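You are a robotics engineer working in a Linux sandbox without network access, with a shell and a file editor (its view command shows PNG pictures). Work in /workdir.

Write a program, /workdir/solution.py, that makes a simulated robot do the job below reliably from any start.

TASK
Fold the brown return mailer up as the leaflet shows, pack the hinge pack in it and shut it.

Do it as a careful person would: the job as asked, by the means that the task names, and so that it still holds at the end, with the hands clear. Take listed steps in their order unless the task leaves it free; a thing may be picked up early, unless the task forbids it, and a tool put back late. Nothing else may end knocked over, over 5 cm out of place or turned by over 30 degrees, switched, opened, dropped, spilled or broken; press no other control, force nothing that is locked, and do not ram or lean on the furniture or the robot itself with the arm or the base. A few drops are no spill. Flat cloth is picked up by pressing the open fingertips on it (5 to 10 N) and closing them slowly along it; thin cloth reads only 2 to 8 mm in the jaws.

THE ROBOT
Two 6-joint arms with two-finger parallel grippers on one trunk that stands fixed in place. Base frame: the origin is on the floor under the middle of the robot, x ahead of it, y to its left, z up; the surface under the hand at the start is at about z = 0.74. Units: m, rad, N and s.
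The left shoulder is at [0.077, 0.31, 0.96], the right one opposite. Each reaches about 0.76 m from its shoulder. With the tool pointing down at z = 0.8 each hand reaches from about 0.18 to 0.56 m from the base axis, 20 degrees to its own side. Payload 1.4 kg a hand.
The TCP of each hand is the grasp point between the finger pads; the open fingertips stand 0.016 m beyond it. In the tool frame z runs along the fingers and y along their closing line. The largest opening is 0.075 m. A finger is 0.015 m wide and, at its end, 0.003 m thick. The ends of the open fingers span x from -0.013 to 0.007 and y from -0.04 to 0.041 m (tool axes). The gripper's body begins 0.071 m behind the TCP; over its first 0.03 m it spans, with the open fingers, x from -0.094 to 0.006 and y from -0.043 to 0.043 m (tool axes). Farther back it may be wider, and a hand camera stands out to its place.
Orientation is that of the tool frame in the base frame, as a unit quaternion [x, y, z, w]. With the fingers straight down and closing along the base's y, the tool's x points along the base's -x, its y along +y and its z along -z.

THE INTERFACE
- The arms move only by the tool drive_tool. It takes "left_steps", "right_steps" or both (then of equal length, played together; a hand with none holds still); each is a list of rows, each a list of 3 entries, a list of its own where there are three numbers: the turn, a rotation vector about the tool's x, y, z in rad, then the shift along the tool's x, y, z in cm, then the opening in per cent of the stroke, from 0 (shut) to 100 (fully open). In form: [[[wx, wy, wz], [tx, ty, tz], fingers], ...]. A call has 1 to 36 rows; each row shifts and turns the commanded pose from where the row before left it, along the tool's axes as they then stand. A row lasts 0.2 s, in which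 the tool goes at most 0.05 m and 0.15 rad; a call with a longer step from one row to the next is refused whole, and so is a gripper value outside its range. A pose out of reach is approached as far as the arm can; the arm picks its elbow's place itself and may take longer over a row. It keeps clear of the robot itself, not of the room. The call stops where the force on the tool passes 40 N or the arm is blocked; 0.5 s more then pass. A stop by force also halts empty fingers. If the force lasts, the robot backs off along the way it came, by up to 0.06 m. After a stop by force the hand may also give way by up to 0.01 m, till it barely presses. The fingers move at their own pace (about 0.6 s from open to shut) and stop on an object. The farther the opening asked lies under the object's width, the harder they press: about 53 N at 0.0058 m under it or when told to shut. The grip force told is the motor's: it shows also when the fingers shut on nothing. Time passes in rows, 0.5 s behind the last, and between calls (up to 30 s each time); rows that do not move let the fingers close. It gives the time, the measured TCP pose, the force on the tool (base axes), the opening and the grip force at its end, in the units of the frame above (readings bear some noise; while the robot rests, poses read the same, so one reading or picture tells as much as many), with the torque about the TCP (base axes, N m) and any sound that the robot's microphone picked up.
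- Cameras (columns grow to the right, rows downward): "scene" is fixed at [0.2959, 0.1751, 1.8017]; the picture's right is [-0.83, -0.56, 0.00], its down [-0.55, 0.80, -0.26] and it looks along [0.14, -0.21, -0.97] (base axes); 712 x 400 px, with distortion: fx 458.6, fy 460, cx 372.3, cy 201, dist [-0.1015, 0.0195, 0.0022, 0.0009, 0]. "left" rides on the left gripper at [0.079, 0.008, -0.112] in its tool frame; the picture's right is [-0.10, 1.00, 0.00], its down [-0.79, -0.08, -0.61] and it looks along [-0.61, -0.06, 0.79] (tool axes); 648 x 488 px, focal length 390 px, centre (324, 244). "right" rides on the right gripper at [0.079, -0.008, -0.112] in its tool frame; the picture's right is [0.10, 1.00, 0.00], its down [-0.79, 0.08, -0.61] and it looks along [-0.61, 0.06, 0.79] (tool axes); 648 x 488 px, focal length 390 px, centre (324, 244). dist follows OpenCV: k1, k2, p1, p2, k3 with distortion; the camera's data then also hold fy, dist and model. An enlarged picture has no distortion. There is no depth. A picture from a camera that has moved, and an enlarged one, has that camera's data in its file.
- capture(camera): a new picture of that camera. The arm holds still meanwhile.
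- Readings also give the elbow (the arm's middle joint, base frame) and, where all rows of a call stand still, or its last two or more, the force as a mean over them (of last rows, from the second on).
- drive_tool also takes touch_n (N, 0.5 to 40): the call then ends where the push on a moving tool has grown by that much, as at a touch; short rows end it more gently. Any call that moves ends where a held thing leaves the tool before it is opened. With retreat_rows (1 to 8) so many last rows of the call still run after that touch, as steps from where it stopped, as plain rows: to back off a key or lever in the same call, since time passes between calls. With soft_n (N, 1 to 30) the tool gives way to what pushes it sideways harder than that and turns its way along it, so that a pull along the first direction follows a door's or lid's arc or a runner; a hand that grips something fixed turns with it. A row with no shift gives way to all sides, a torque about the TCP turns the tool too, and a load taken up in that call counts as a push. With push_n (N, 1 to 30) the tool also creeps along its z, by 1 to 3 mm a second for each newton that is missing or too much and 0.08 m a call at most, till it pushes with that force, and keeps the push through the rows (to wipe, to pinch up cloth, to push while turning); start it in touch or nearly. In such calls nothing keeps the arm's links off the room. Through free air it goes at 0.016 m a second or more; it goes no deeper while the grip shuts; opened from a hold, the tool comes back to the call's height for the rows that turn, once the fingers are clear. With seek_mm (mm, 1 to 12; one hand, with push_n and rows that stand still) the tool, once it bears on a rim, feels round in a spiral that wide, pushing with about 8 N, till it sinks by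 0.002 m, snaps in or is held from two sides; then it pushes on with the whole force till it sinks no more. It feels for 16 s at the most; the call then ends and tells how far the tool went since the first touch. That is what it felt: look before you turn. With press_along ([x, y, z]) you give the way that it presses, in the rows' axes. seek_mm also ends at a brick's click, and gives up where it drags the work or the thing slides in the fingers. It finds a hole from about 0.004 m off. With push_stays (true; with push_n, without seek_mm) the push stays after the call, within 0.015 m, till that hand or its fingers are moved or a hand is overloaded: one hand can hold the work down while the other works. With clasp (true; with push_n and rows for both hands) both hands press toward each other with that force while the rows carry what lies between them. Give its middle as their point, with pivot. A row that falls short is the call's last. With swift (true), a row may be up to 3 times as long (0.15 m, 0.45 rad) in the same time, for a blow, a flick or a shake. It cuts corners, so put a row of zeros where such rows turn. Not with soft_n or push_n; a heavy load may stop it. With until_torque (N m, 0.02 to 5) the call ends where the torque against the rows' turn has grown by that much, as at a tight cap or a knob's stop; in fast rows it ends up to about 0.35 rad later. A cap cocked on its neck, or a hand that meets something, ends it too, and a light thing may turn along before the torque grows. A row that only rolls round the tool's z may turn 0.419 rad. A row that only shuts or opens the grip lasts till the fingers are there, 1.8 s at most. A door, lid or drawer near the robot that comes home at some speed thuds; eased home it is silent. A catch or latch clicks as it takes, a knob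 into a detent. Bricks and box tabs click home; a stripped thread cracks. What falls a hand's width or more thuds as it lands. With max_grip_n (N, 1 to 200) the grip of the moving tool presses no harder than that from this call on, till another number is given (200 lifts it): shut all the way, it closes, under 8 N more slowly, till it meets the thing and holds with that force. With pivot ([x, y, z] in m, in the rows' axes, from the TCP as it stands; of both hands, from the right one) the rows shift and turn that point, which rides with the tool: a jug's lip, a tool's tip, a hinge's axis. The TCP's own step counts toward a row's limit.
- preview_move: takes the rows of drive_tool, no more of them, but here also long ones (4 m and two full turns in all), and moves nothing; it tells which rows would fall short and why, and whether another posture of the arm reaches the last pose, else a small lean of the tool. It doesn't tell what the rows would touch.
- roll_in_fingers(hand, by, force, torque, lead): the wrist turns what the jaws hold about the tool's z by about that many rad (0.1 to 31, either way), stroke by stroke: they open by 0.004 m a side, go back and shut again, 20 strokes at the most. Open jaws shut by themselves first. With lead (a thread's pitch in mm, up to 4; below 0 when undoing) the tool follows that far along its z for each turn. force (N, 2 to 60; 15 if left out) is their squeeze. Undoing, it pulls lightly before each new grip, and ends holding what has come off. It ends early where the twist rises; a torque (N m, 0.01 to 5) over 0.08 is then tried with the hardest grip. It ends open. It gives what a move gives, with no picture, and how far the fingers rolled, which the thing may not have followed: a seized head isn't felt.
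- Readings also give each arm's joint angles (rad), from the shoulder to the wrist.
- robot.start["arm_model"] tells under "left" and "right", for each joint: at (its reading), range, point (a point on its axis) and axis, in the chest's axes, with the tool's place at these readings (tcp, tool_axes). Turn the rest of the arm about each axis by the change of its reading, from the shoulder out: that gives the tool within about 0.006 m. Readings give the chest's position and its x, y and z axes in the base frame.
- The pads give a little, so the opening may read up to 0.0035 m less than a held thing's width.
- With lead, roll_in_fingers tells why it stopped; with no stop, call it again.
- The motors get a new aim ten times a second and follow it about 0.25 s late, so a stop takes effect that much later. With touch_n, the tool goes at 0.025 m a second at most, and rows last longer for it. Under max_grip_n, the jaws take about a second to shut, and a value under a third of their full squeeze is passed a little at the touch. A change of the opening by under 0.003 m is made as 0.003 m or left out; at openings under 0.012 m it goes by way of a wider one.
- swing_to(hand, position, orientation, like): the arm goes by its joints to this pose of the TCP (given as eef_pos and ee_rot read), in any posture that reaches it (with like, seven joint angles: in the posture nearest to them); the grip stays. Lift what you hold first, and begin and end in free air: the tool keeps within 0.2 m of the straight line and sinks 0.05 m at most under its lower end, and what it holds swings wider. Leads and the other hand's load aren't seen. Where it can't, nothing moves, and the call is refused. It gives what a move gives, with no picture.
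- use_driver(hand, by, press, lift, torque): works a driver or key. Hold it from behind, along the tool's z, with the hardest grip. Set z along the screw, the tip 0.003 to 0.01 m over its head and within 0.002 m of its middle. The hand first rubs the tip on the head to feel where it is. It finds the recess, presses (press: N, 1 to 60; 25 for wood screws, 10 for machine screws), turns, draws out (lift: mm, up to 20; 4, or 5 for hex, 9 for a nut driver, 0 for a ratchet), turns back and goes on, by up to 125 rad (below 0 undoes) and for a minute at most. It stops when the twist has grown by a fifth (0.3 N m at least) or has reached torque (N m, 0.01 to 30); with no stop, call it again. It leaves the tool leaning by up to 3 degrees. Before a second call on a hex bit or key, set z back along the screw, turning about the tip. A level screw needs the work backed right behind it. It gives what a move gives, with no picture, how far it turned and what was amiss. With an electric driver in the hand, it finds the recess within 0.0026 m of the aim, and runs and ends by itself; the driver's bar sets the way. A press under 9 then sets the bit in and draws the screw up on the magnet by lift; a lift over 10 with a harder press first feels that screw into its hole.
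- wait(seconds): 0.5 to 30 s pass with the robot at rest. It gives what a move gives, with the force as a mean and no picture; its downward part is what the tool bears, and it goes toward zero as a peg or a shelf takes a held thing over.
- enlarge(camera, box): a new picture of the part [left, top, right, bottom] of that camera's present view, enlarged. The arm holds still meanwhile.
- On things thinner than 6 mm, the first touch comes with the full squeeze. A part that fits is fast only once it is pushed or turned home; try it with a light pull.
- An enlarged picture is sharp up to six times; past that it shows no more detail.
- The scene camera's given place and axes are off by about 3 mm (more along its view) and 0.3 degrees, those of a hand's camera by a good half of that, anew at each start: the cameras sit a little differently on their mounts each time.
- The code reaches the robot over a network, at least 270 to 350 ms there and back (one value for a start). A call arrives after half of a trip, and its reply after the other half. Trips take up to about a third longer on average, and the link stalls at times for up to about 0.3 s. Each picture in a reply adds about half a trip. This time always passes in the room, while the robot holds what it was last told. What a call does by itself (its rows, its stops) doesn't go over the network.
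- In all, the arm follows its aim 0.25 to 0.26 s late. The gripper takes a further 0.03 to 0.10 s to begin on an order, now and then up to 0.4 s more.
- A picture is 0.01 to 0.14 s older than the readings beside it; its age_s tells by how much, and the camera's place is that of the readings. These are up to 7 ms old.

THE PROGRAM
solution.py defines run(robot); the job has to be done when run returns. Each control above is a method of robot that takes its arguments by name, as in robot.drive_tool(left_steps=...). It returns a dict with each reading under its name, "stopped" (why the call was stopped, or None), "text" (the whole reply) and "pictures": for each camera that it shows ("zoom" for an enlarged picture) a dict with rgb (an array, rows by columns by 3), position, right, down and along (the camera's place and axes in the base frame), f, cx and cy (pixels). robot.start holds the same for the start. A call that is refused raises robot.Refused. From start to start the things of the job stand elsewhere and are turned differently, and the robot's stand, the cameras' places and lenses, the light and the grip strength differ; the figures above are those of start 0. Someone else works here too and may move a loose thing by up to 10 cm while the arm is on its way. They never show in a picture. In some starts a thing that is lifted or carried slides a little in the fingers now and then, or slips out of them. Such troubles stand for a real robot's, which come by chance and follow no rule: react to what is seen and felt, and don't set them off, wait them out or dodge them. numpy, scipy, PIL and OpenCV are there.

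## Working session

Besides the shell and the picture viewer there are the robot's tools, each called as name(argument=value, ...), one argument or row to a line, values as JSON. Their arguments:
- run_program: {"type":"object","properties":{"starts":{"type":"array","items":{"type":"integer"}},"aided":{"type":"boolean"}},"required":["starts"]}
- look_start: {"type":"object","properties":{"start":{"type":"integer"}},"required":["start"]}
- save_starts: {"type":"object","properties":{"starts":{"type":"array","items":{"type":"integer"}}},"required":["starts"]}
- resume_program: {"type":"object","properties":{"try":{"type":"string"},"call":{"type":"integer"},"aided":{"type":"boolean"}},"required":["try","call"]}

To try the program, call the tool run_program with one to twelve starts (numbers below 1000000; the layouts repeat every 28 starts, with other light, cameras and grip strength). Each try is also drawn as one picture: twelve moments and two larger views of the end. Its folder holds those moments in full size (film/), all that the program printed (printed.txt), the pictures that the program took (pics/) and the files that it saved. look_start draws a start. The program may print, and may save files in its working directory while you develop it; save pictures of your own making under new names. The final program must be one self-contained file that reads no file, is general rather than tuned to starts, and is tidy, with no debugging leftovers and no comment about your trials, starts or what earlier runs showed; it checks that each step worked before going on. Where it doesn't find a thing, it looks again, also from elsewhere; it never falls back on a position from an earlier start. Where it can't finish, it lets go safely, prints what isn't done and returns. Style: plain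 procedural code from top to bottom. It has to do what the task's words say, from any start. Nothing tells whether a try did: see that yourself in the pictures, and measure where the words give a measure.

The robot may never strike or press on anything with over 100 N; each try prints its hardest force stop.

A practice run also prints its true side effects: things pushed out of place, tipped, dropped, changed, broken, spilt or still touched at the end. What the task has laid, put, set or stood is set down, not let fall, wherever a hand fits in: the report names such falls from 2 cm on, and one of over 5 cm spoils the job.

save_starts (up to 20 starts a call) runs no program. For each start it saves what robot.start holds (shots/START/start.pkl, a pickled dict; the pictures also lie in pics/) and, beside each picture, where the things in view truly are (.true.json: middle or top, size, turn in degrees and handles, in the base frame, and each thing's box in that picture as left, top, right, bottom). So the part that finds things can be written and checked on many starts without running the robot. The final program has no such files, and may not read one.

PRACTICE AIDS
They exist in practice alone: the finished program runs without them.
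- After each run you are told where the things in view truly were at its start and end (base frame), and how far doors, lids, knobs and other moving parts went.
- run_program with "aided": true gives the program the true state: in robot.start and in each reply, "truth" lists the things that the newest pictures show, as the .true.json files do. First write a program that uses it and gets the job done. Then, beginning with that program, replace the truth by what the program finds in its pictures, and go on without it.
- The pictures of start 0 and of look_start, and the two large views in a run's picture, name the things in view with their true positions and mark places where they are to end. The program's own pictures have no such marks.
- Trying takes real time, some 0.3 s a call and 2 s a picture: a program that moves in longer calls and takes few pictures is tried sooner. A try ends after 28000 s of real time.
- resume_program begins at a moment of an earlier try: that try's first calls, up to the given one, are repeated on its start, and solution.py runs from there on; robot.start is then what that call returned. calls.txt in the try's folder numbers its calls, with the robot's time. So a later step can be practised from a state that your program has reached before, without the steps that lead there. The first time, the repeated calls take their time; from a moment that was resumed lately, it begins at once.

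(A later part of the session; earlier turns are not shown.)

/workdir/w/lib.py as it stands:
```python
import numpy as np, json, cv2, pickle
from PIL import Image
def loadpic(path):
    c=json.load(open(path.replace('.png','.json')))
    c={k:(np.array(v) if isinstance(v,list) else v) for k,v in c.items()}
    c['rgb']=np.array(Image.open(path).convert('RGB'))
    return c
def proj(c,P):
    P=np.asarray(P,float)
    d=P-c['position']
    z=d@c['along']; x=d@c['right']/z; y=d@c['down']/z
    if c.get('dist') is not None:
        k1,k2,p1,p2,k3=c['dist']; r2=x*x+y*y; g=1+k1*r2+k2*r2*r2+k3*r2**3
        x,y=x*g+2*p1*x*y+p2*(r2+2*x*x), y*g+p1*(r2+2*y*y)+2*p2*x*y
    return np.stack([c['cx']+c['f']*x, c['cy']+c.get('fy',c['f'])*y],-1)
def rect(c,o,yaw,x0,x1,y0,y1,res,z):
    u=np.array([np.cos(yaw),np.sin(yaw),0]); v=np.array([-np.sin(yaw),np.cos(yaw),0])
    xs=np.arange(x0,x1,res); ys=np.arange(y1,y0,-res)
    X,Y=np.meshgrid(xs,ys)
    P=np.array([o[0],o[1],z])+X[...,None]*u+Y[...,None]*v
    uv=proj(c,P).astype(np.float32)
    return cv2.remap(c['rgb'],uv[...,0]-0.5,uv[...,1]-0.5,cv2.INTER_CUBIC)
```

View /workdir/w/top.png

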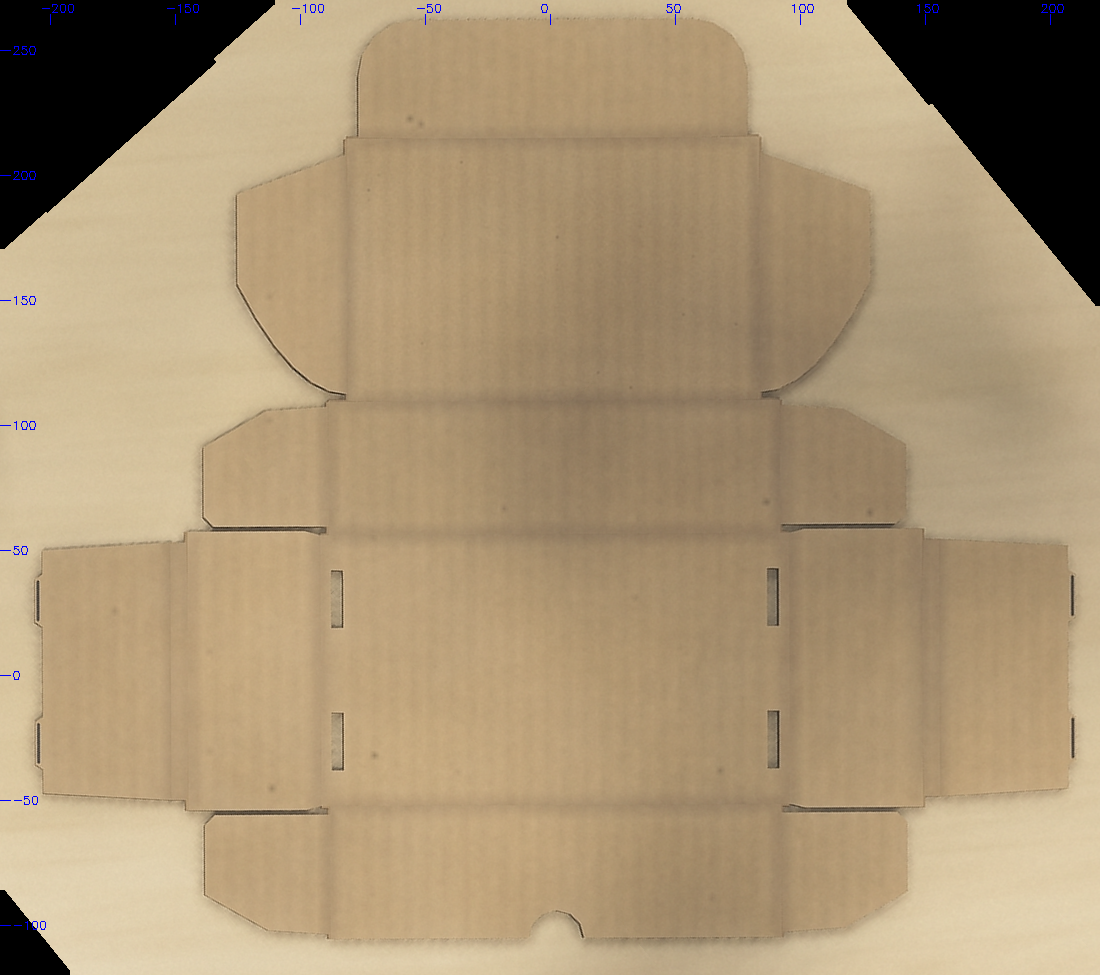

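```bash
cd /workdir && cat > solution.py <<'E'
import numpy as np
from scipy.spatial.transform import Rotation as Rot
LOG=open('log.txt','w')
def show(r,h):
    print(r['clock'],r[h+'_eef_pos'],r[h+'_ee_rot'],r[h+'_contact_force'],r[h+'_joint angles'],r['stopped'],list(r.get('pictures',{})),file=LOG,flush=True)
def run(robot):
    Rr=np.array([[0,0,1],[1,0,0],[0,1,0]]).T*1.0
    box=[330,100,620,300]
    r=robot.swing_to(hand='right',position=[0.35,0.05,0.95],orientation=list(Rot.from_matrix(Rr).as_quat())); show(r,'right')
    r=robot.enlarge(camera='scene',box=[340,170,520,300])
    r=robot.capture(camera='right')
    r=robot.drive_tool(right_steps=[[[0,0,0],[0,0,0],0]]); show(r,'right')
    r=robot.enlarge(camera='scene',box=[340,170,520,300])
    r=robot.capture(camera='right')
    r=robot.drive_tool(right_steps=[[[0,0,0.39],[0,0,0],0]]*4); show(r,'right')
    r=robot.enlarge(camera='scene',box=[340,170,520,300])
    r=robot.drive_tool(right_steps=[[[0,0,-0.39],[0,0,0],100]]*8); show(r,'right')
    r=robot.enlarge(camera='scene',box=[340,170,520,300])
E
```

```text
(no output)
```

run_program(
  starts=[0],
)

```text
start 0: the program crashed; ended at 0 s after 1 calls; force stops 0; side effects: none; picture: runs/005_start0/film.png
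truly, at the start (base frame, m): brown return mailer middle [0.395, -0.1, 0.741], turned -95.0 degrees; hinge pack middle [0.508, 0.188, 0.753], turned -88.0 degrees; brown return mailer inside top [0.399, -0.101, 0.743], turned -95.0 degrees; brown return mailer right front ear middle [0.307, -0.207, 0.741], turned to -0.0 degrees (shut 90.0, open 0.0); brown return mailer front wall middle [0.315, -0.094, 0.741], turned to -0.0 degrees (shut 90.0, open 0.0); brown return mailer right outer wall middle [0.385, -0.22, 0.741], turned to -0.0 degrees (shut 90.0, open 0.0); brown return mailer right wall top middle [0.383, -0.25, 0.741], turned to 0.0 degrees (shut 90.0, open 0.0); brown return mailer right inner wall middle [0.381, -0.279, 0.741], turned to 0.0 degrees (shut 90.0, open 0.0); brown return mailer right back ear middle [0.465, -0.22, 0.741], turned to 0.0 degrees (shut 90.0, open 0.0); brown return mailer left front ear middle [0.325, 0.019, 0.741], turned to -0.0 degrees (shut 90.0, open 0.0); brown return mailer back wall middle [0.475, -0.107, 0.741], turned to -0.0 degrees (shut 90.0, open 0.0); brown return mailer left outer wall middle [0.404, 0.019, 0.741], turned to -0.0 degrees (shut 90.0, open 0.0); brown return mailer left wall top middle [0.406, 0.049, 0.741], turned to 0.0 degrees (shut 90.0, open 0.0); brown return mailer right lid wing middle [0.547, -0.214, 0.741], turned to 0.0 degrees (shut 90.0, open 0.0); brown return mailer left back ear middle [0.483, 0.007, 0.741], turned to 0.0 degrees (shut 90.0, open 0.0); brown return mailer lid middle [0.554, -0.113, 0.741], turned to -0.0 degrees (shut 90.0, open 0.0)
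truly, at the end (base frame, m): brown return mailer middle [0.395, -0.1, 0.741], turned -95.0 degrees; hinge pack middle [0.508, 0.188, 0.753], turned -88.0 degrees; brown return mailer inside top [0.399, -0.101, 0.743], turned -95.0 degrees; brown return mailer right front ear middle [0.307, -0.207, 0.741], turned to -0.0 degrees (shut 90.0, open 0.0); brown return mailer front wall middle [0.315, -0.094, 0.741], turned to -0.0 degrees (shut 90.0, open 0.0); brown return mailer right outer wall middle [0.385, -0.22, 0.741], turned to -0.0 degrees (shut 90.0, open 0.0); brown return mailer right wall top middle [0.383, -0.25, 0.741], turned to 0.0 degrees (shut 90.0, open 0.0); brown return mailer right inner wall middle [0.381, -0.279, 0.741], turned to 0.0 degrees (shut 90.0, open 0.0); brown return mailer right back ear middle [0.465, -0.22, 0.741], turned to 0.0 degrees (shut 90.0, open 0.0); brown return mailer left front ear middle [0.325, 0.019, 0.741], turned to -0.0 degrees (shut 90.0, open 0.0); brown return mailer back wall middle [0.475, -0.107, 0.741], turned to -0.0 degrees (shut 90.0, open 0.0); brown return mailer left outer wall middle [0.404, 0.019, 0.741], turned to -0.0 degrees (shut 90.0, open 0.0); brown return mailer left wall top middle [0.406, 0.049, 0.741], turned to 0.0 degrees (shut 90.0, open 0.0); brown return mailer right lid wing middle [0.547, -0.214, 0.741], turned to 0.0 degrees (shut 90.0, open 0.0); brown return mailer left back ear middle [0.483, 0.007, 0.741], turned to 0.0 degrees (shut 90.0, open 0.0); brown return mailer lid middle [0.554, -0.113, 0.741], turned to -0.0 degrees (shut 90.0, open 0.0)
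truly, parts that move: brown return mailer right front ear turns from 90 (shut) to 0 (open) degrees: -0 at the start, -0 to -0 on the way, -0 at the end; brown return mailer front wall turns from 90 (shut) to 0 (open) degrees: -0 at the start, -0 to -0 on the way, -0 at the end; brown return mailer right outer wall turns from 90 (shut) to 0 (open) degrees: -0 at the start, -0 to -0 on the way, -0 at the end; brown return mailer right wall top turns from 90 (shut) to 0 (open) degrees: 0 at the start, 0 to 0 on the way, 0 at the end; brown return mailer right inner wall turns from 90 (shut) to 0 (open) degrees: 0 at the start, 0 to 0 on the way, 0 at the end; brown return mailer right back ear turns from 90 (shut) to 0 (open) degrees: 0 at the start, 0 to 0 on the way, 0 at the end; brown return mailer left front ear turns from 90 (shut) to 0 (open) degrees: -0 at the start, -0 to -0 on the way, -0 at the end; brown return mailer back wall turns from 90 (shut) to 0 (open) degrees: -0 at the start, -0 to -0 on the way, -0 at the end
Traceback (most recent call last):
  File "solution.py", line 9, in run
    r=robot.swing_to(hand='right',position=[0.35,0.05,0.95],orientation=list(Rot.from_matrix(Rr).as_quat())); show(r,'right')
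Refused: it found no way there; nothing moved
```

```bash
cd /workdir && cat > w/mont.py <<'E'
import sys,glob
from PIL import Image, ImageDraw
def mont(fs,out,cols=2,scale=1.0):
    ims=[Image.open(x).convert('RGB') for x in fs]
    w=int(max(i.width for i in ims)*scale); h=int(max(i.height for i in ims)*scale)
    W=Image.new('RGB',(w*cols,h*((len(ims)+cols-1)//cols)))
    for i,(im,f) in enumerate(zip(ims,fs)):
        im=im.resize((int(im.width*scale),int(im.height*scale)),Image.LANCZOS)
        ImageDraw.Draw(im).text((3,3),f.split('/')[-1],fill=(255,0,0))
        W.paste(im,((i%cols)*w,(i//cols)*h))
    W.save(out)
if __name__=='__main__':
    mont(sys.argv[3:],'/workdir/w/m.png',int(sys.argv[1]),float(sys.argv[2]))
E
R=$(ls -d runs/* | tail -1); cat $R/log.txt; python3 w/mont.py 2 1 $R/pics/*zoom.png $(ls $R/pics/*right.png | tail -2)
```

```text
Traceback (most recent call last):
  File "/workdir/w/mont.py", line 13, in <module>
    mont(sys.argv[3:],'/workdir/w/m.png',int(sys.argv[1]),float(sys.argv[2]))
    ~~~~^^^^^^^^^^^^^^^^^^^^^^^^^^^^^^^^^^^^^^^^^^^^^^^^^^^^^^^^^^^^^^^^^^^^^
  File "/workdir/w/mont.py", line 4, in mont
    ims=[Image.open(x).convert('RGB') for x in fs]
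         ~~~~~~~~~~^^^
FileNotFoundError: [Errno 2] No such file or directory: 'runs/005_start0/pics/*zoom.png'
```

View /workdir/w/m.png

```text
The path /workdir/w/m.png does not exist. Please provide a valid path.
```

```bash
cd /workdir && cat > w/kin.py <<'E'
import numpy as np
from scipy.spatial.transform import Rotation as Rot
SIDE={'left':1.0,'right':-1.0}
LO=np.array([-2.583,-1.536,0.035,-1.536,0.035,-2.059]); HI=np.array([3.019,2.059,3.054,1.536,3.107,2.059])
UPPER,FORE,FORE_OFF,LINK=0.264,0.2522,0.2400,0.0737
WRIST=np.array([-0.0438,0,-0.1666])
def rot(v): return Rot.from_rotvec(v).as_matrix()
def fk(h,q):
    s=SIDE[h]; yaw=-s*q[0]
    er=np.array([np.cos(yaw),np.sin(yaw),0]); ez=np.array([0,0,1.]); et=np.cross(ez,er)
    d=lambda a: np.sin(a)*er+np.cos(a)*ez
    S=np.array([0.06,0.3*s,0.96])+0.02*er
    E=S+UPPER*d(q[1]); J=E+FORE*d(q[1]+q[2]-FORE_OFF); a=q[1]+q[2]+q[3]
    W=J+LINK*d(a)
    R=np.stack([d(a+np.pi/2),et,d(a)],1)
    R=R@rot([-s*(q[4]-np.pi/2),0,0])@rot([0,0,-s*q[5]])
    return W-R@WRIST,R,(S,E,J,W)
def ik(h,p,R):
    s=SIDE[h]; W=p+R@WRIST
    v=W-np.array([0.06,0.3*s,0.96]); yaw=np.arctan2(v[1],v[0])
    er=np.array([np.cos(yaw),np.sin(yaw),0]); ez=np.array([0,0,1.]); et=np.cross(ez,er)
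    z=R[:,2]; a=np.arctan2(z@er,z@ez)%(2*np.pi)
    d=lambda a: np.sin(a)*er+np.cos(a)*ez
    b=np.arcsin(np.clip(-z@et,-1,1))
    R0=np.stack([d(a+np.pi/2),et,d(a)],1)@rot([b,0,0])
    M=R0.T@R; c=np.arctan2(M[1,0],M[0,0])
    j=v-0.02*er-LINK*d(a); r,zz=j@er,j[2]; L=np.hypot(r,zz)
    cb=(L*L-UPPER**2-FORE**2)/(2*UPPER*FORE)
    bend=np.arccos(np.clip(cb,-1,1))
    q1=np.arctan2(r,zz)-np.arctan2(FORE*np.sin(bend),UPPER+FORE*np.cos(bend))
    q2=bend+FORE_OFF
    q=np.array([-s*yaw,q1,q2,a-q1-q2,np.pi/2-s*b,-s*c])
    margin=min((q-LO).min(),(HI-q).min(),(UPPER+FORE-L)*10)
    return q,margin
if __name__=='__main__':
    import pickle
    for st in range(4):
        d=pickle.load(open(f'/workdir/shots/{st}/start.pkl','rb'))
        for h in SIDE:
            q=np.array(d[h+'_joint angles'])[[0,1,3,4,5,6]]
            p,R,_=fk(h,q); R1=Rot.from_quat(d[h+'_ee_rot']).as_matrix()
            print(h,np.round(p-d[h+'_eef_pos'],4),np.round(Rot.from_matrix(R.T@R1).as_rotvec(),3),np.round(ik(h,np.array(d[h+'_eef_pos']),R1)[0]-q,3))
    q=np.array([-0.426, 0.592, 1.016, 1.497, 1.569, -0.117]); p,R,_=fk('right',q); print(p,Rot.from_matrix(R).as_quat())
    for h in SIDE:
        m=d['arm_model'][h]; rng=np.random.default_rng(0)
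        q=np.array(m['at'])+rng.normal(0,0.4,7); q[2]=0
        p=np.array(m['tcp']); R=np.array(m['tool_axes']).T
        for i in range(6,-1,-1):
            if i==2: continue
            Q=rot(np.array(m['axis'][i])*(q[i]-m['at'][i])); p=Q@(p-m['point'][i])+m['point'][i]; R=Q@R
        p2,R2,_=fk(h,q[[0,1,3,4,5,6]]); print(p+[0,0,0.96]-p2,Rot.from_matrix(R.T@R2).as_rotvec(), ik(h,p2,R2)[0]-q[[0,1,3,4,5,6]])
    for x in (0.3,0.4,0.5,0.6):
        print(x,[round(ik('right',np.array([x,y,0.76]),np.diag([-1.,1,-1]))[1],2) for y in (-0.3,-0.2,-0.1,0,0.1,0.2)])
E
python3 w/kin.py
```

```text
left [ 0.0001 -0.0003 -0.0005] [-0.002 -0.001  0.001] [-0.    -0.001 -0.     0.     0.002 -0.001]
right [ 0.0004 -0.0001  0.    ] [ 0.002 -0.    -0.002] [ 0.002 -0.     0.     0.001  0.002  0.   ]
left [-0.      0.0001 -0.0001] [ 0.001 -0.003  0.   ] [-0.001 -0.002  0.001 -0.001 -0.002 -0.001]
right [ 0.0001 -0.0001 -0.0001] [-0.003 -0.     0.002] [-0.001 -0.001  0.001 -0.001 -0.002  0.001]
left [ 0.0002 -0.0002  0.0005] [0.    0.002 0.001] [-0.001  0.001  0.001 -0.001  0.    -0.002]
right [-0.     -0.0004 -0.0001] [ 0.001 -0.001  0.   ] [ 0.002 -0.001 -0.    -0.     0.001  0.002]
left [0.0004 0.0002 0.0001] [ 0.001  0.001 -0.001] [-0.001 -0.001  0.001  0.001 -0.     0.   ]
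right [-0.      0.0001  0.    ] [ 0.001 -0.    -0.001] [ 0.     0.    -0.     0.     0.001 -0.001]
[ 0.40374786 -0.46127491  0.98813004] [ 0.15384402  0.98792535 -0.00404126  0.01786596]
[-5.15889746e-05 -1.44287322e-04 -1.09247700e-05] [-6.58794111e-05 -3.70711706e-05  4.97336871e-05] [ 1.11022302e-16 -1.80411242e-16  1.11022302e-15 -1.11022302e-15
  0.00000000e+00  1.11022302e-16]
[-1.47318615e-04  1.46478953e-04  9.64251694e-07] [-3.83027452e-05 -8.91069545e-06  8.22078466e-05] [-1.11022302e-16  2.77555756e-17  2.22044605e-16 -2.22044605e-16
  0.00000000e+00  0.00000000e+00]
0.3 [np.float64(0.76), np.float64(0.84), np.float64(0.99), np.float64(0.82), np.float64(0.44), np.float64(-0.4)]
0.4 [np.float64(0.9), np.float64(0.87), np.float64(0.76), np.float64(0.47), np.float64(-0.2), np.float64(-0.95)]
0.5 [np.float64(0.51), np.float64(0.4), np.float64(0.11), np.float64(-0.35), np.float64(-0.93), np.float64(-1.61)]
0.6 [np.float64(-0.49), np.float64(-0.58), np.float64(-0.82), np.float64(-1.21), np.float64(-1.73), np.float64(-2.34)]
```

```bash
cd /workdir && cat > solution.py <<'E'
import sys; sys.path.insert(0,'/workdir/w')
from kin import *
LOG=open('log.txt','w')
def show(r,h):
    print(r['clock'],r[h+'_eef_pos'],r[h+'_ee_rot'],r[h+'_contact_force'],r[h+'_joint angles'],r['stopped'],list(r.get('pictures',{})),file=LOG,flush=True)
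def run(robot):
    q=np.array([0.9,-0.5,2.0,0.07,1.571,0.0]); p,R,_=fk('right',q)
    r=robot.swing_to(hand='right',position=list(p),orientation=list(Rot.from_matrix(R).as_quat())); show(r,'right')
    from lib import proj
    c=robot.start['pictures']['scene']; u=proj(c,p-0.1*R[:,2]); box=[u[0]-130,u[1]-100,u[0]+130,u[1]+100]
    box=[int(x) for x in box]
    r=robot.enlarge(camera='scene',box=box)
    r=robot.drive_tool(right_steps=[[[0,0,0],[0,0,0],0]]); show(r,'right')
    r=robot.enlarge(camera='scene',box=box)
    r=robot.capture(camera='right')
    def goq(q,g):
        p,R,_=fk('right',q)
        r=robot.swing_to(hand='right',position=list(p),orientation=list(Rot.from_matrix(R).as_quat())); show(r,'right')
        r=robot.drive_tool(right_steps=[[[0,0,0],[0,0,0],g]]); show(r,'right')
        r=robot.enlarge(camera='scene',box=box)
    q[5]=1.57; goq(q,0)
    q[5]=-1.57; goq(q,100)
    q[5]=0.8; goq(q,100)
if __name__=='__main__': print(fk('right',np.array([0.9,-0.5,2.0,0.07,1.571,0.0]))[:2])
E
python3 solution.py
```

```text
(array([ 0.29243638, -0.00714798,  1.22520019]), array([[ 4.95004621e-04, -7.83200288e-01,  6.21769301e-01],
       [ 6.23784141e-04,  6.21769498e-01,  7.83200040e-01],
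       [-9.99999683e-01,  1.62190412e-07,  7.96326694e-04]]))
```

run_program(
  starts=[0],
)

```text
start 0: the program ran to its end; ended at 16 s after 14 calls; force stops 0; side effects: none; picture: runs/006_start0/film.png
truly, at the start (base frame, m): brown return mailer middle [0.395, -0.1, 0.741], turned -95.0 degrees; hinge pack middle [0.508, 0.188, 0.753], turned -88.0 degrees; brown return mailer inside top [0.399, -0.101, 0.743], turned -95.0 degrees; brown return mailer right front ear middle [0.307, -0.207, 0.741], turned to -0.0 degrees (shut 90.0, open 0.0); brown return mailer front wall middle [0.315, -0.094, 0.741], turned to -0.0 degrees (shut 90.0, open 0.0); brown return mailer right outer wall middle [0.385, -0.22, 0.741], turned to -0.0 degrees (shut 90.0, open 0.0); brown return mailer right wall top middle [0.383, -0.25, 0.741], turned to 0.0 degrees (shut 90.0, open 0.0); brown return mailer right inner wall middle [0.381, -0.279, 0.741], turned to 0.0 degrees (shut 90.0, open 0.0); brown return mailer right back ear middle [0.465, -0.22, 0.741], turned to 0.0 degrees (shut 90.0, open 0.0); brown return mailer left front ear middle [0.325, 0.019, 0.741], turned to -0.0 degrees (shut 90.0, open 0.0); brown return mailer back wall middle [0.475, -0.107, 0.741], turned to -0.0 degrees (shut 90.0, open 0.0); brown return mailer left outer wall middle [0.404, 0.019, 0.741], turned to -0.0 degrees (shut 90.0, open 0.0); brown return mailer left wall top middle [0.406, 0.049, 0.741], turned to 0.0 degrees (shut 90.0, open 0.0); brown return mailer right lid wing middle [0.547, -0.214, 0.741], turned to 0.0 degrees (shut 90.0, open 0.0); brown return mailer left back ear middle [0.483, 0.007, 0.741], turned to 0.0 degrees (shut 90.0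, open 0.0); brown return mailer lid middle [0.554, -0.113, 0.741], turned to -0.0 degrees (shut 90.0, open 0.0)
truly, at the end (base frame, m): brown return mailer middle [0.395, -0.1, 0.741], turned -95.0 degrees; hinge pack middle [0.508, 0.188, 0.753], turned -88.0 degrees; brown return mailer inside top [0.399, -0.101, 0.743], turned -95.0 degrees
truly, parts that move: brown return mailer right front ear turns from 90 (shut) to 0 (open) degrees: -0 at the start, -0 to -0 on the way, -0 at the end; brown return mailer front wall turns from 90 (shut) to 0 (open) degrees: -0 at the start, -0 to -0 on the way, -0 at the end; brown return mailer right outer wall turns from 90 (shut) to 0 (open) degrees: -0 at the start, -0 to -0 on the way, -0 at the end; brown return mailer right wall top turns from 90 (shut) to 0 (open) degrees: 0 at the start, 0 to 0 on the way, 0 at the end; brown return mailer right inner wall turns from 90 (shut) to 0 (open) degrees: 0 at the start, 0 to 0 on the way, 0 at the end; brown return mailer right back ear turns from 90 (shut) to 0 (open) degrees: 0 at the start, 0 to 0 on the way, 0 at the end; brown return mailer left front ear turns from 90 (shut) to 0 (open) degrees: -0 at the start, -0 to -0 on the way, -0 at the end; brown return mailer back wall turns from 90 (shut) to 0 (open) degrees: -0 at the start, -0 to -0 on the way, -0 at the end
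```

```bash
cd /workdir && R=$(ls -d runs/* | tail -1); cat $R/log.txt; python3 w/mont.py 2 1 $R/pics/*zoom.png $(ls $R/pics/*right.png | tail -1)
```

```text
1.4 [0.2927, -0.01, 1.2337] [-0.3, 0.632, 0.309, 0.645] [-0.3, -2.3, -3.6] [0.897, -0.506, 0.0, 1.99, 0.065, 1.58, 0.003] None []
3.4 [0.2924, -0.0078, 1.2278] [-0.307, 0.635, 0.31, 0.638] [0.2, 0.5, 0.2] [0.895, -0.501, 0.0, 1.995, 0.07, 1.564, 0.002] None []
6.1 [0.2579, 0.0198, 1.2695] [0.231, 0.667, 0.669, 0.234] [-0.2, -0.4, -1.0] [0.899, -0.501, 0.0, 2.0, 0.068, 1.569, 1.567] None []
7.2 [0.2579, 0.0198, 1.2695] [0.231, 0.667, 0.669, 0.234] [0.3, -0.8, 0.2] [0.899, -0.501, 0.0, 2.0, 0.068, 1.569, 1.567] None []
9.9 [0.3273, -0.0351, 1.2692] [-0.666, 0.234, -0.233, 0.669] [-1.8, -0.8, -1.2] [0.899, -0.501, 0.0, 2.0, 0.068, 1.573, -1.567] None []
11.3 [0.327, -0.0348, 1.2692] [-0.667, 0.233, -0.234, 0.668] [0.1, -0.7, 0.3] [0.902, -0.501, 0.0, 2.0, 0.07, 1.576, -1.573] None []
13.8 [0.2675, 0.0129, 1.2376] [-0.038, 0.707, 0.53, 0.466] [-1.2, -1.3, -3.2] [0.901, -0.499, 0.0, 1.998, 0.075, 1.569, 0.796] None []
14.8 [0.2673, 0.013, 1.2376] [-0.038, 0.707, 0.53, 0.466] [-0.9, -0.2, 0.1] [0.901, -0.499, 0.0, 1.998, 0.075, 1.569, 0.796] None []
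```

View /workdir/w/m.png

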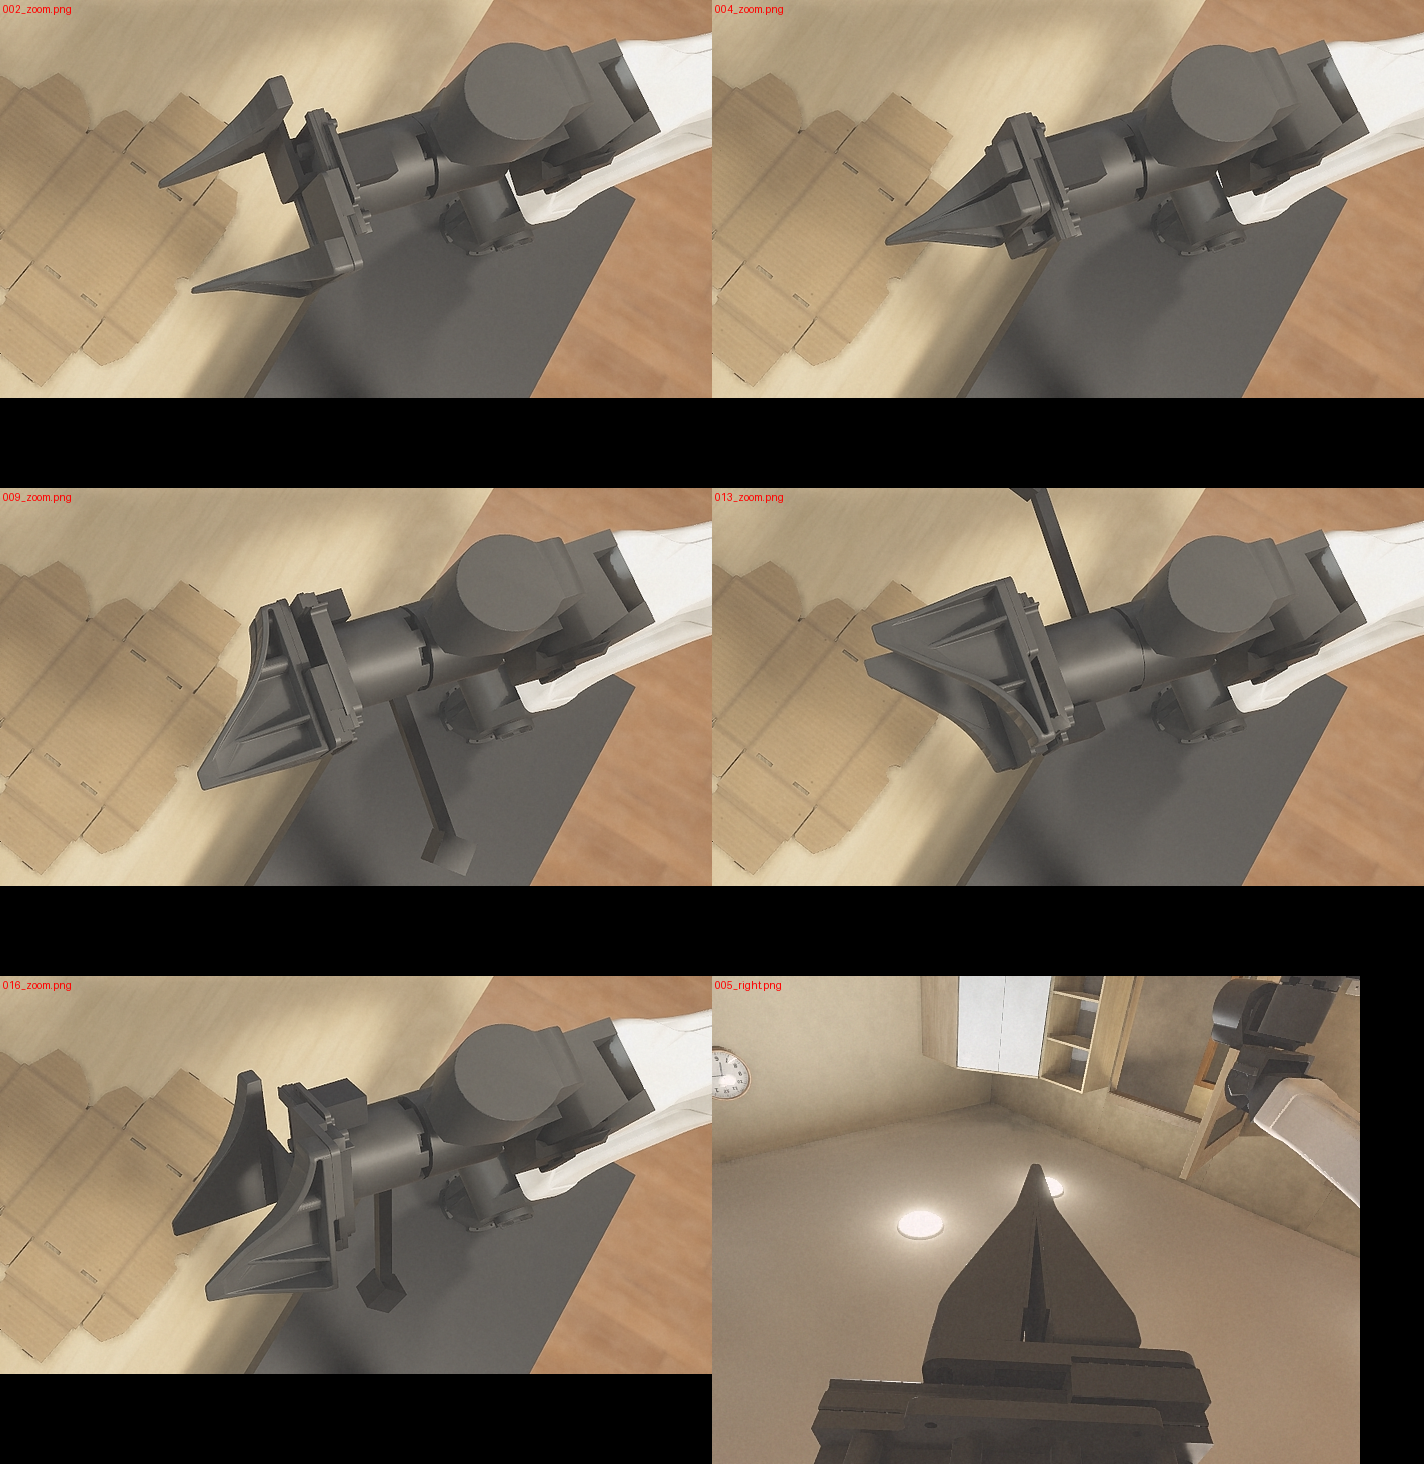

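```bash
cd /workdir && python3 - <<'E'
import sys; sys.path.insert(0,'w')
from lib import *
from kin import *
def view(f,p,q,ax,off):
    c=loadpic('runs/006_start0/pics/'+f); R=Rot.from_quat(q).as_matrix(); res=0.0005
    zs=np.arange(0.04,-0.26,-res); xs=np.arange(-0.12,0.12,res)
    Z,X=np.meshgrid(zs,xs)
    P=np.array(p)+Z[...,None]*R[:,2]+X[...,None]*R[:,ax]+off*R[:,1-ax]
    uv=proj(c,P).astype(np.float32)
    im=cv2.remap(c['rgb'],uv[...,0]-0.5,uv[...,1]-0.5,cv2.INTER_CUBIC)
    im=(255*(im/255.)**0.7).astype(np.uint8)
    for z in range(40,-260,-20):
        u=int((40-z)*2); cv2.line(im,(u,0),(u,479),(0,120,255),1) if z%40==0 else None; cv2.putText(im,str(z),(u-10,10),0,0.35,(255,0,0))
    for x in range(-120,120,20):
        v=int((x+120)*2); cv2.line(im,(0,v),(599,v),(0,120,255),1) if x%40==0 else None; cv2.putText(im,str(x),(0,v+4),0,0.35,(255,0,0))
    return im
a=view('009_zoom.png',[0.2579, 0.0198, 1.2695],[0.231, 0.667, 0.669, 0.234],0,0)
b=view('013_zoom.png',[0.327, -0.0348, 1.2692],[-0.667, 0.233, -0.234, 0.668],0,0.04)
c=view('002_zoom.png',[0.2927, -0.01, 1.2337],[-0.3, 0.632, 0.309, 0.645],1,0)
d=view('004_zoom.png',[0.2924, -0.0078, 1.2278],[-0.307, 0.635, 0.31, 0.638],1,0)
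Image.fromarray(np.vstack([np.hstack([a,b]),np.hstack([c,d])])).save('w/m.png')
E
```

```text
(no output)
```

View /workdir/w/m.png

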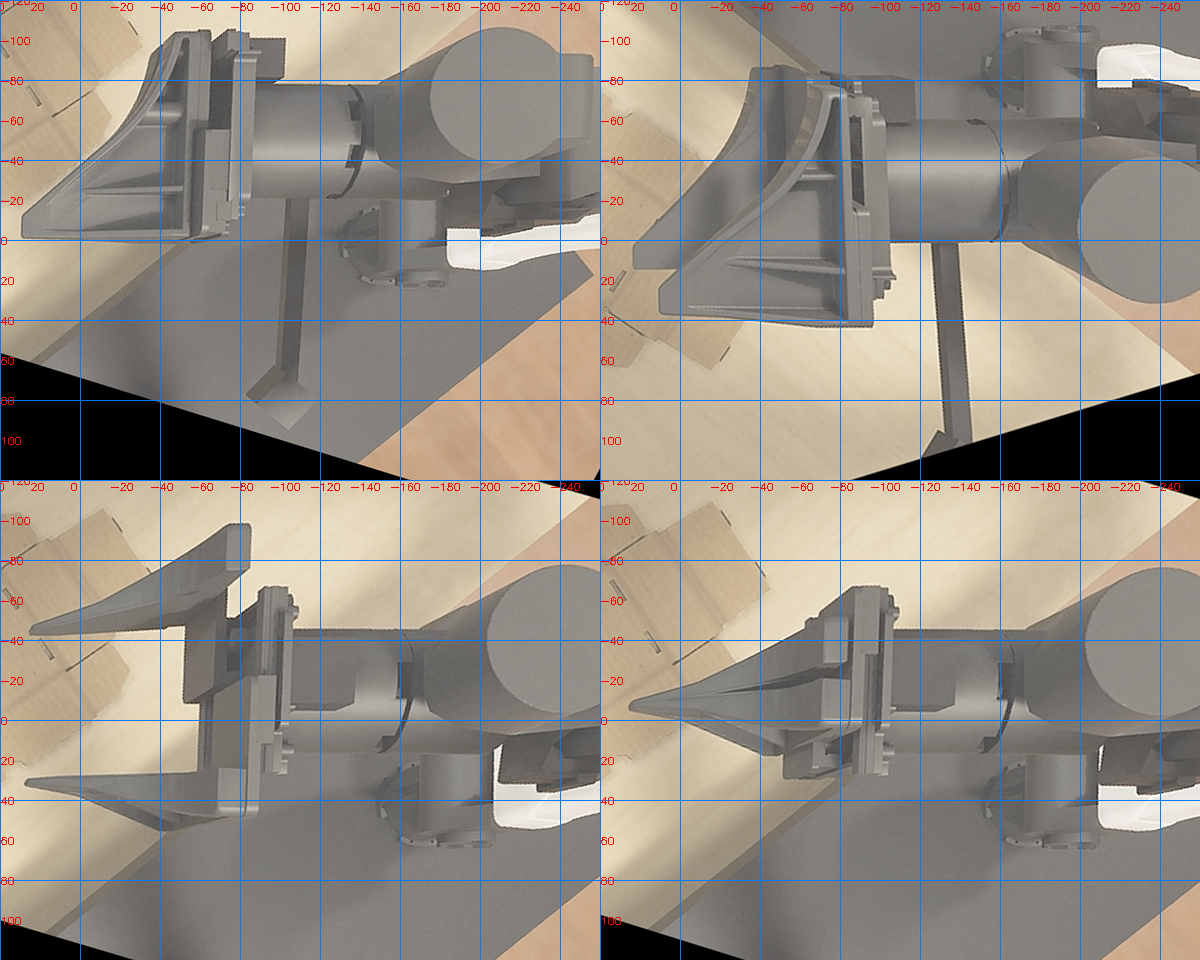

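```bash
cd /workdir && cat > w/dev.py <<'E'
import numpy as np, pickle
from kin import *
from lib import proj
LOG=open('log.txt','w')
def log(*a): print(*a,file=LOG,flush=True)
TIP=0.016; TABLE=0.74
def A(*x): return np.array(x,float)
def hand_R(fin,lean=0,toward=0):
    """fin azimuth (deg); body leans by lean deg toward azimuth toward"""
    R=rot([0,0,np.radians(fin)])@np.diag([-1.,1,-1])
    t=np.radians(toward)
    return rot(np.radians(lean)*A(-np.sin(t),np.cos(t),0))@R
class Bot:
    def __init__(s,robot):
        s.robot=robot; s.r=robot.start; s.cmd={}; s.g={}; s.T={}; s.n=0
        s.scene=robot.start.get('pictures',{}).get('scene')
        for h in SIDE:
            s.cmd[h]=s.meas(h); s.g[h]=round(s.r[h+'_finger_gap']/0.075*100)
            s.g[h]=min(100,max(0,s.g[h]))
        s.take(robot.start)
    def meas(s,h): return np.array(s.r[h+'_eef_pos']),Rot.from_quat(s.r[h+'_ee_rot']).as_matrix()
    def take(s,r):
        if 'clock' in r and 'left_eef_pos' in r: s.r=r
        t=r.get('truth')
        if t:
            if isinstance(t,dict): t=t.get('things',t)
            s.now={x['name'].replace('brown return mailer','').strip():x for x in t}
            s.T.update(s.now)
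        return r
    def angles(s):
        ab=lambda n:''.join(w[0] for w in n.split()).upper() if ' ' in n else n
        return ' '.join(f"{ab(n)}={x['now']:.0f}" for n,x in s.now.items() if 'now' in x and abs(x['now'])>0.4)+' | '+str([s.now[''].get(k) for k in('centre','yaw','tilt')] if '' in s.now else None)
    def show(s,tag,hs):
        o=f"[{s.n}] {s.r['clock']:.0f}s {tag}"
        for h in hs:
            p,R=s.meas(h); e=(s.cmd[h][0]-p)*1000
            o+=f" {h[0]} {np.round(p*1000,1).tolist()} e{np.round(e,1).tolist()} F{s.r[h+'_contact_force']} g{s.r[h+'_finger_gap']*1000:.1f}"
        extra=[l for l in s.r['text'].split('\n') if not l.startswith(('clock','left_','right_','chest','right joints','left joints','truth'))]
        log(o,s.r['stopped'] or '',extra or '',s.angles() if s.T else '')
    def rows(s,h,path,step=0.04,turn=0.13):
        p0,R0=s.cmd[h]; out=[]
        for p1,R1,g in path:
            g=s.g[h] if g is None else g
            m=ik(h,p1,R1)
            if m[1]<0: log('UNREACHABLE',h,np.round(p1,3),np.round(m[0],2),round(m[1],2))
            rv=Rot.from_matrix(R0.T@R1).as_rotvec()
            n=int(max(1,np.ceil(np.linalg.norm(p1-p0)/step),np.ceil(np.linalg.norm(rv)/turn))); R=R0
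            for i in range(n):
                out.append([(rv/n).tolist(),(R.T@(p1-p0)/n*100).tolist(),float(g)]); R=R@rot(rv/n)
            p0,R0=p1,R1; s.g[h]=g
        s.cmd[h]=(p0,R0)
        return out
    def move(s,h,path,tag='',step=0.04,turn=0.13,**kw):
        rows=s.rows(h,path,step,turn)
        for i in range(0,len(rows),36):
            s.n+=1; s.take(s.robot.drive_tool(**{h+'_steps':rows[i:i+36]},**kw))
            if s.r['stopped']: break
        s.show(tag,[h])
        if s.r['stopped'] or 'push_n' in kw: s.cmd[h]=s.meas(h)
        return s.r
    def both(s,pl,pr,tag='',step=0.04,turn=0.13,**kw):
        a=s.rows('left',pl,step,turn); b=s.rows('right',pr,step,turn)
        n=max(len(a),len(b))
        a+=[[[0,0,0],[0,0,0],a[-1][2]]]*(n-len(a)); b+=[[[0,0,0],[0,0,0],b[-1][2]]]*(n-len(b))
        for i in range(0,n,36):
            s.n+=1; s.take(s.robot.drive_tool(left_steps=a[i:i+36],right_steps=b[i:i+36],**kw))
        s.show(tag,['left','right'])
    def wait(s,t,tag='wait'):
        s.n+=1; s.take(s.robot.wait(seconds=t)); s.show(tag,['left','right'])
    def cap(s,cam):
        s.n+=1; r=s.take(s.robot.capture(camera=cam)); log(f'[{s.n}] cap',cam,s.angles() if s.T else ''); return r['pictures'][cam]
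    def zoom(s,P,half):
        if s.scene is None: s.scene=s.cap('scene')
        c=s.scene; u=proj(c,P); k=half*c['f']/np.linalg.norm(P-c['position'])
        box=[max(0,int(u[0]-k*1.78)),max(0,int(u[1]-k)),min(712,int(u[0]+k*1.78)),min(400,int(u[1]+k))]
        s.n+=1; r=s.take(s.robot.enlarge(camera='scene',box=box)); log(f'[{s.n}] zoom',s.angles() if s.T else ''); return r['pictures']['zoom']
    def frame(s):
        m=s.T['']; s.o=A(m['centre'][0],m['centre'][1],TABLE); s.yaw=m['yaw']; s.Rb=rot([0,0,np.radians(s.yaw)])
    def B(s,x,y,z): return s.o+s.Rb@A(x,y,z)/1000
def at(P,R,off=(0,0,TIP)): return P-R@np.array(off)
E
cat > solution.py <<'E'
import sys; sys.path.insert(0,'/workdir/w')
from dev import *
def run(robot):
    b=Bot(robot); b.frame(); log(type(robot.start['truth']))
    R=hand_R(b.yaw+90)
    b.move('right',[(at(b.B(0,0,30),R),R,100)],'above')
    b.cap('right'); b.zoom(b.B(0,0,0),0.12)
    b.move('right',[(at(b.B(0,0,-15),R),R,100)],'touch',touch_n=6)
    b.wait(1)
    for i in range(4):
        p,R=b.cmd['right']; b.move('right',[(p-A(0,0,0.002),R,100)],'press')
    b.wait(3); b.cap('right')
    p,R=b.cmd['right']; R1=hand_R(0)
    b.move('right',[(A(0.36,0,p[2]),R1,100)],'drag',step=0.01)
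    b.cap('right')
    p,R=b.cmd['right']; b.move('right',[(p+A(0,0,0.05),R,100)],'up')
    b.cap('right'); b.zoom(b.B(0,0,0),0.2)
E
```

```text
(no output)
```

run_program(
  starts=[0],
  aided=true,
)

```text
start 0: the program ran to its end; ended at 22 s after 16 calls; force stops 0; side effects: none; picture: runs/007_start0/film.png
truly, at the start (base frame, m): brown return mailer middle [0.395, -0.1, 0.741], turned -95.0 degrees; hinge pack middle [0.508, 0.188, 0.753], turned -88.0 degrees; brown return mailer inside top [0.399, -0.101, 0.743], turned -95.0 degrees; brown return mailer right front ear middle [0.307, -0.207, 0.741], turned to -0.0 degrees (shut 90.0, open 0.0); brown return mailer front wall middle [0.315, -0.094, 0.741], turned to -0.0 degrees (shut 90.0, open 0.0); brown return mailer right outer wall middle [0.385, -0.22, 0.741], turned to -0.0 degrees (shut 90.0, open 0.0); brown return mailer right wall top middle [0.383, -0.25, 0.741], turned to 0.0 degrees (shut 90.0, open 0.0); brown return mailer right inner wall middle [0.381, -0.279, 0.741], turned to 0.0 degrees (shut 90.0, open 0.0); brown return mailer right back ear middle [0.465, -0.22, 0.741], turned to 0.0 degrees (shut 90.0, open 0.0); brown return mailer left front ear middle [0.325, 0.019, 0.741], turned to -0.0 degrees (shut 90.0, open 0.0); brown return mailer back wall middle [0.475, -0.107, 0.741], turned to -0.0 degrees (shut 90.0, open 0.0); brown return mailer left outer wall middle [0.404, 0.019, 0.741], turned to -0.0 degrees (shut 90.0, open 0.0); brown return mailer left wall top middle [0.406, 0.049, 0.741], turned to 0.0 degrees (shut 90.0, open 0.0); brown return mailer right lid wing middle [0.547, -0.214, 0.741], turned to 0.0 degrees (shut 90.0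, open 0.0); brown return mailer left back ear middle [0.483, 0.007, 0.741], turned to 0.0 degrees (shut 90.0, open 0.0); brown return mailer lid middle [0.554, -0.113, 0.741], turned to -0.0 degrees (shut 90.0, open 0.0)
truly, at the end (base frame, m): brown return mailer middle [0.377, -0.06, 0.741], turned -95.0 degrees; hinge pack middle [0.508, 0.188, 0.753], turned -88.0 degrees; brown return mailer inside top [0.381, -0.06, 0.743], turned -95.0 degrees; brown return mailer left outer wall middle [0.388, 0.06, 0.742], turned to 0.0 degrees (shut 90.0, open 0.0); brown return mailer front wall middle [0.297, -0.053, 0.742], turned to 0.1 degrees (shut 90.0, open 0.0); brown return mailer left front ear middle [0.308, 0.06, 0.742], turned to 0.0 degrees (shut 90.0, open 0.0); brown return mailer back wall middle [0.457, -0.067, 0.741], turned to -0.0 degrees (shut 90.0, open 0.0); brown return mailer left wall top middle [0.39, 0.089, 0.742], turned to -0.0 degrees (shut 90.0, open 0.0); brown return mailer left back ear middle [0.466, 0.046, 0.742], turned to 0.1 degrees (shut 90.0, open 0.0); brown return mailer left inner wall middle [0.393, 0.119, 0.742], turned to -0.0 degrees (shut 90.0, open 0.0); brown return mailer right outer wall middle [0.366, -0.179, 0.742], turned to 0.0 degrees (shut 90.0, open 0.0); brown return mailer right front ear middle [0.288, -0.166, 0.742], turned to 0.0 degrees (shut 90.0, open 0.0); brown return mailer lid middle [0.536, -0.074, 0.742], turned to 0.0 degrees (shut 90.0, open 0.0); brown return mailer right back ear middle [0.445, -0.18, 0.742], turned to 0.0 degrees (shut 90.0, open 0.0); brown return mailer left lid wing middle [0.546, 0.026, 0.742], turned to 0.0 degrees (shut 90.0, open 0.0); brown return mailer right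 wall top middle [0.363, -0.209, 0.742], turned to 0.0 degrees (shut 90.0, open 0.0)
truly, parts that move: brown return mailer right front ear turns from 90 (shut) to 0 (open) degrees: -0 at the start, -0 to -0 on the way, 0 at the end; brown return mailer front wall turns from 90 (shut) to 0 (open) degrees: -0 at the start, -0 to 0.1 on the way, 0.1 at the end; brown return mailer right outer wall turns from 90 (shut) to 0 (open) degrees: -0 at the start, -0 to -0 on the way, 0 at the end; brown return mailer right wall top turns from 90 (shut) to 0 (open) degrees: 0 at the start, 0 to 0 on the way, 0 at the end; brown return mailer right inner wall turns from 90 (shut) to 0 (open) degrees: 0 at the start, 0 to 0 on the way, -0 at the end; brown return mailer right back ear turns from 90 (shut) to 0 (open) degrees: 0 at the start, 0 to 0 on the way, 0 at the end; brown return mailer left front ear turns from 90 (shut) to 0 (open) degrees: -0 at the start, -0 to -0 on the way, 0 at the end; brown return mailer back wall turns from 90 (shut) to 0 (open) degrees: -0 at the start, -0 to -0 on the way, -0 at the end
```

```bash
cd /workdir && R=$(ls -d runs/* | tail -1); cat $R/log.txt; python3 w/mont.py 3 0.7 $(ls $R/pics/*.png | grep -v /000)
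```

```text
<class 'list'>
[1] 2s above r [395.8, -100.1, 787.5] e[-0.8, 0.1, -1.5] F[-6.5, -3.0, 1.2] g74.9    | [[0.395, -0.1, 0.741], -95.0, 0]
[2] cap right  | [[0.395, -0.1, 0.741], -95.0, 0]
[3] zoom  | [[0.395, -0.1, 0.741], -95.0, 0]
[4] 6s touch r [397.1, -98.7, 762.7] e[-2.1, -1.3, -21.7] F[1.3, -0.7, -0.6] g74.9 stopped in row 2 (right hand): the force on the tool changed by as much as was asked; the commanded pose now lies on the row's line, as far along as the tool got ["stopped in row 2 (right hand): the force on the tool changed by as much as was asked; the commanded pose now lies on the row's line, as far along as the tool got"]  | [[0.395, -0.1, 0.741], -94.0, 0]
[5] 7s wait l [272.2, 448.9, 987.9] e[0.0, -0.1, 0.0] F[-0.8, -0.4, 0.8] g74.9 r [397.2, -98.9, 762.6] e[-0.1, 0.2, 0.1] F[2.4, 1.3, 0.7] g74.9    | [[0.395, -0.1, 0.741], -94.0, 0]
[6] 8s press r [397.9, -99.3, 762.2] e[-0.8, 0.6, -1.5] F[0.8, -0.5, 2.4] g74.9    | [[0.395, -0.1, 0.741], -94.0, 0]
[7] 10s press r [397.4, -98.5, 762.2] e[-0.3, -0.2, -3.5] F[0.5, -0.4, 2.7] g74.9    | [[0.395, -0.1, 0.741], -94.0, 0]
[8] 11s press r [397.6, -98.5, 761.9] e[-0.5, -0.2, -5.2] F[-0.8, -0.6, 4.0] g74.9    | [[0.395, -0.1, 0.741], -94.0, 0]
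[9] 12s press r [397.7, -98.8, 761.8] e[-0.6, 0.1, -7.1] F[-0.3, 0.6, 5.0] g74.9    | [[0.395, -0.1, 0.741], -94.0, 0]
[10] 16s wait l [272.2, 448.9, 987.9] e[0.0, -0.1, 0.0] F[0.1, 0.2, -0.2] g74.9 r [397.6, -98.7, 761.9] e[-0.5, 0.0, -7.2] F[1.4, 0.0, 3.8] g74.9    | [[0.395, -0.1, 0.741], -94.0, 0]
[11] cap right  | [[0.395, -0.1, 0.741], -94.0, 0]
[12] 19s drag r [365.7, -4.9, 763.3] e[-5.7, 4.9, -8.6] F[-6.3, -7.3, 5.4] g74.9    | [[0.377, -0.06, 0.741], -95.0, 0]
[13] cap right  | [[0.377, -0.06, 0.741], -95.0, 0]
[14] 21s up r [360.0, -4.3, 796.7] e[0.0, 4.3, 8.0] F[-0.8, -1.6, -3.0] g74.9    | [[0.377, -0.06, 0.741], -95.0, 0]
[15] cap right  | [[0.377, -0.06, 0.741], -95.0, 0]
[16] zoom  | [[0.377, -0.06, 0.741], -95.0, 0]
```

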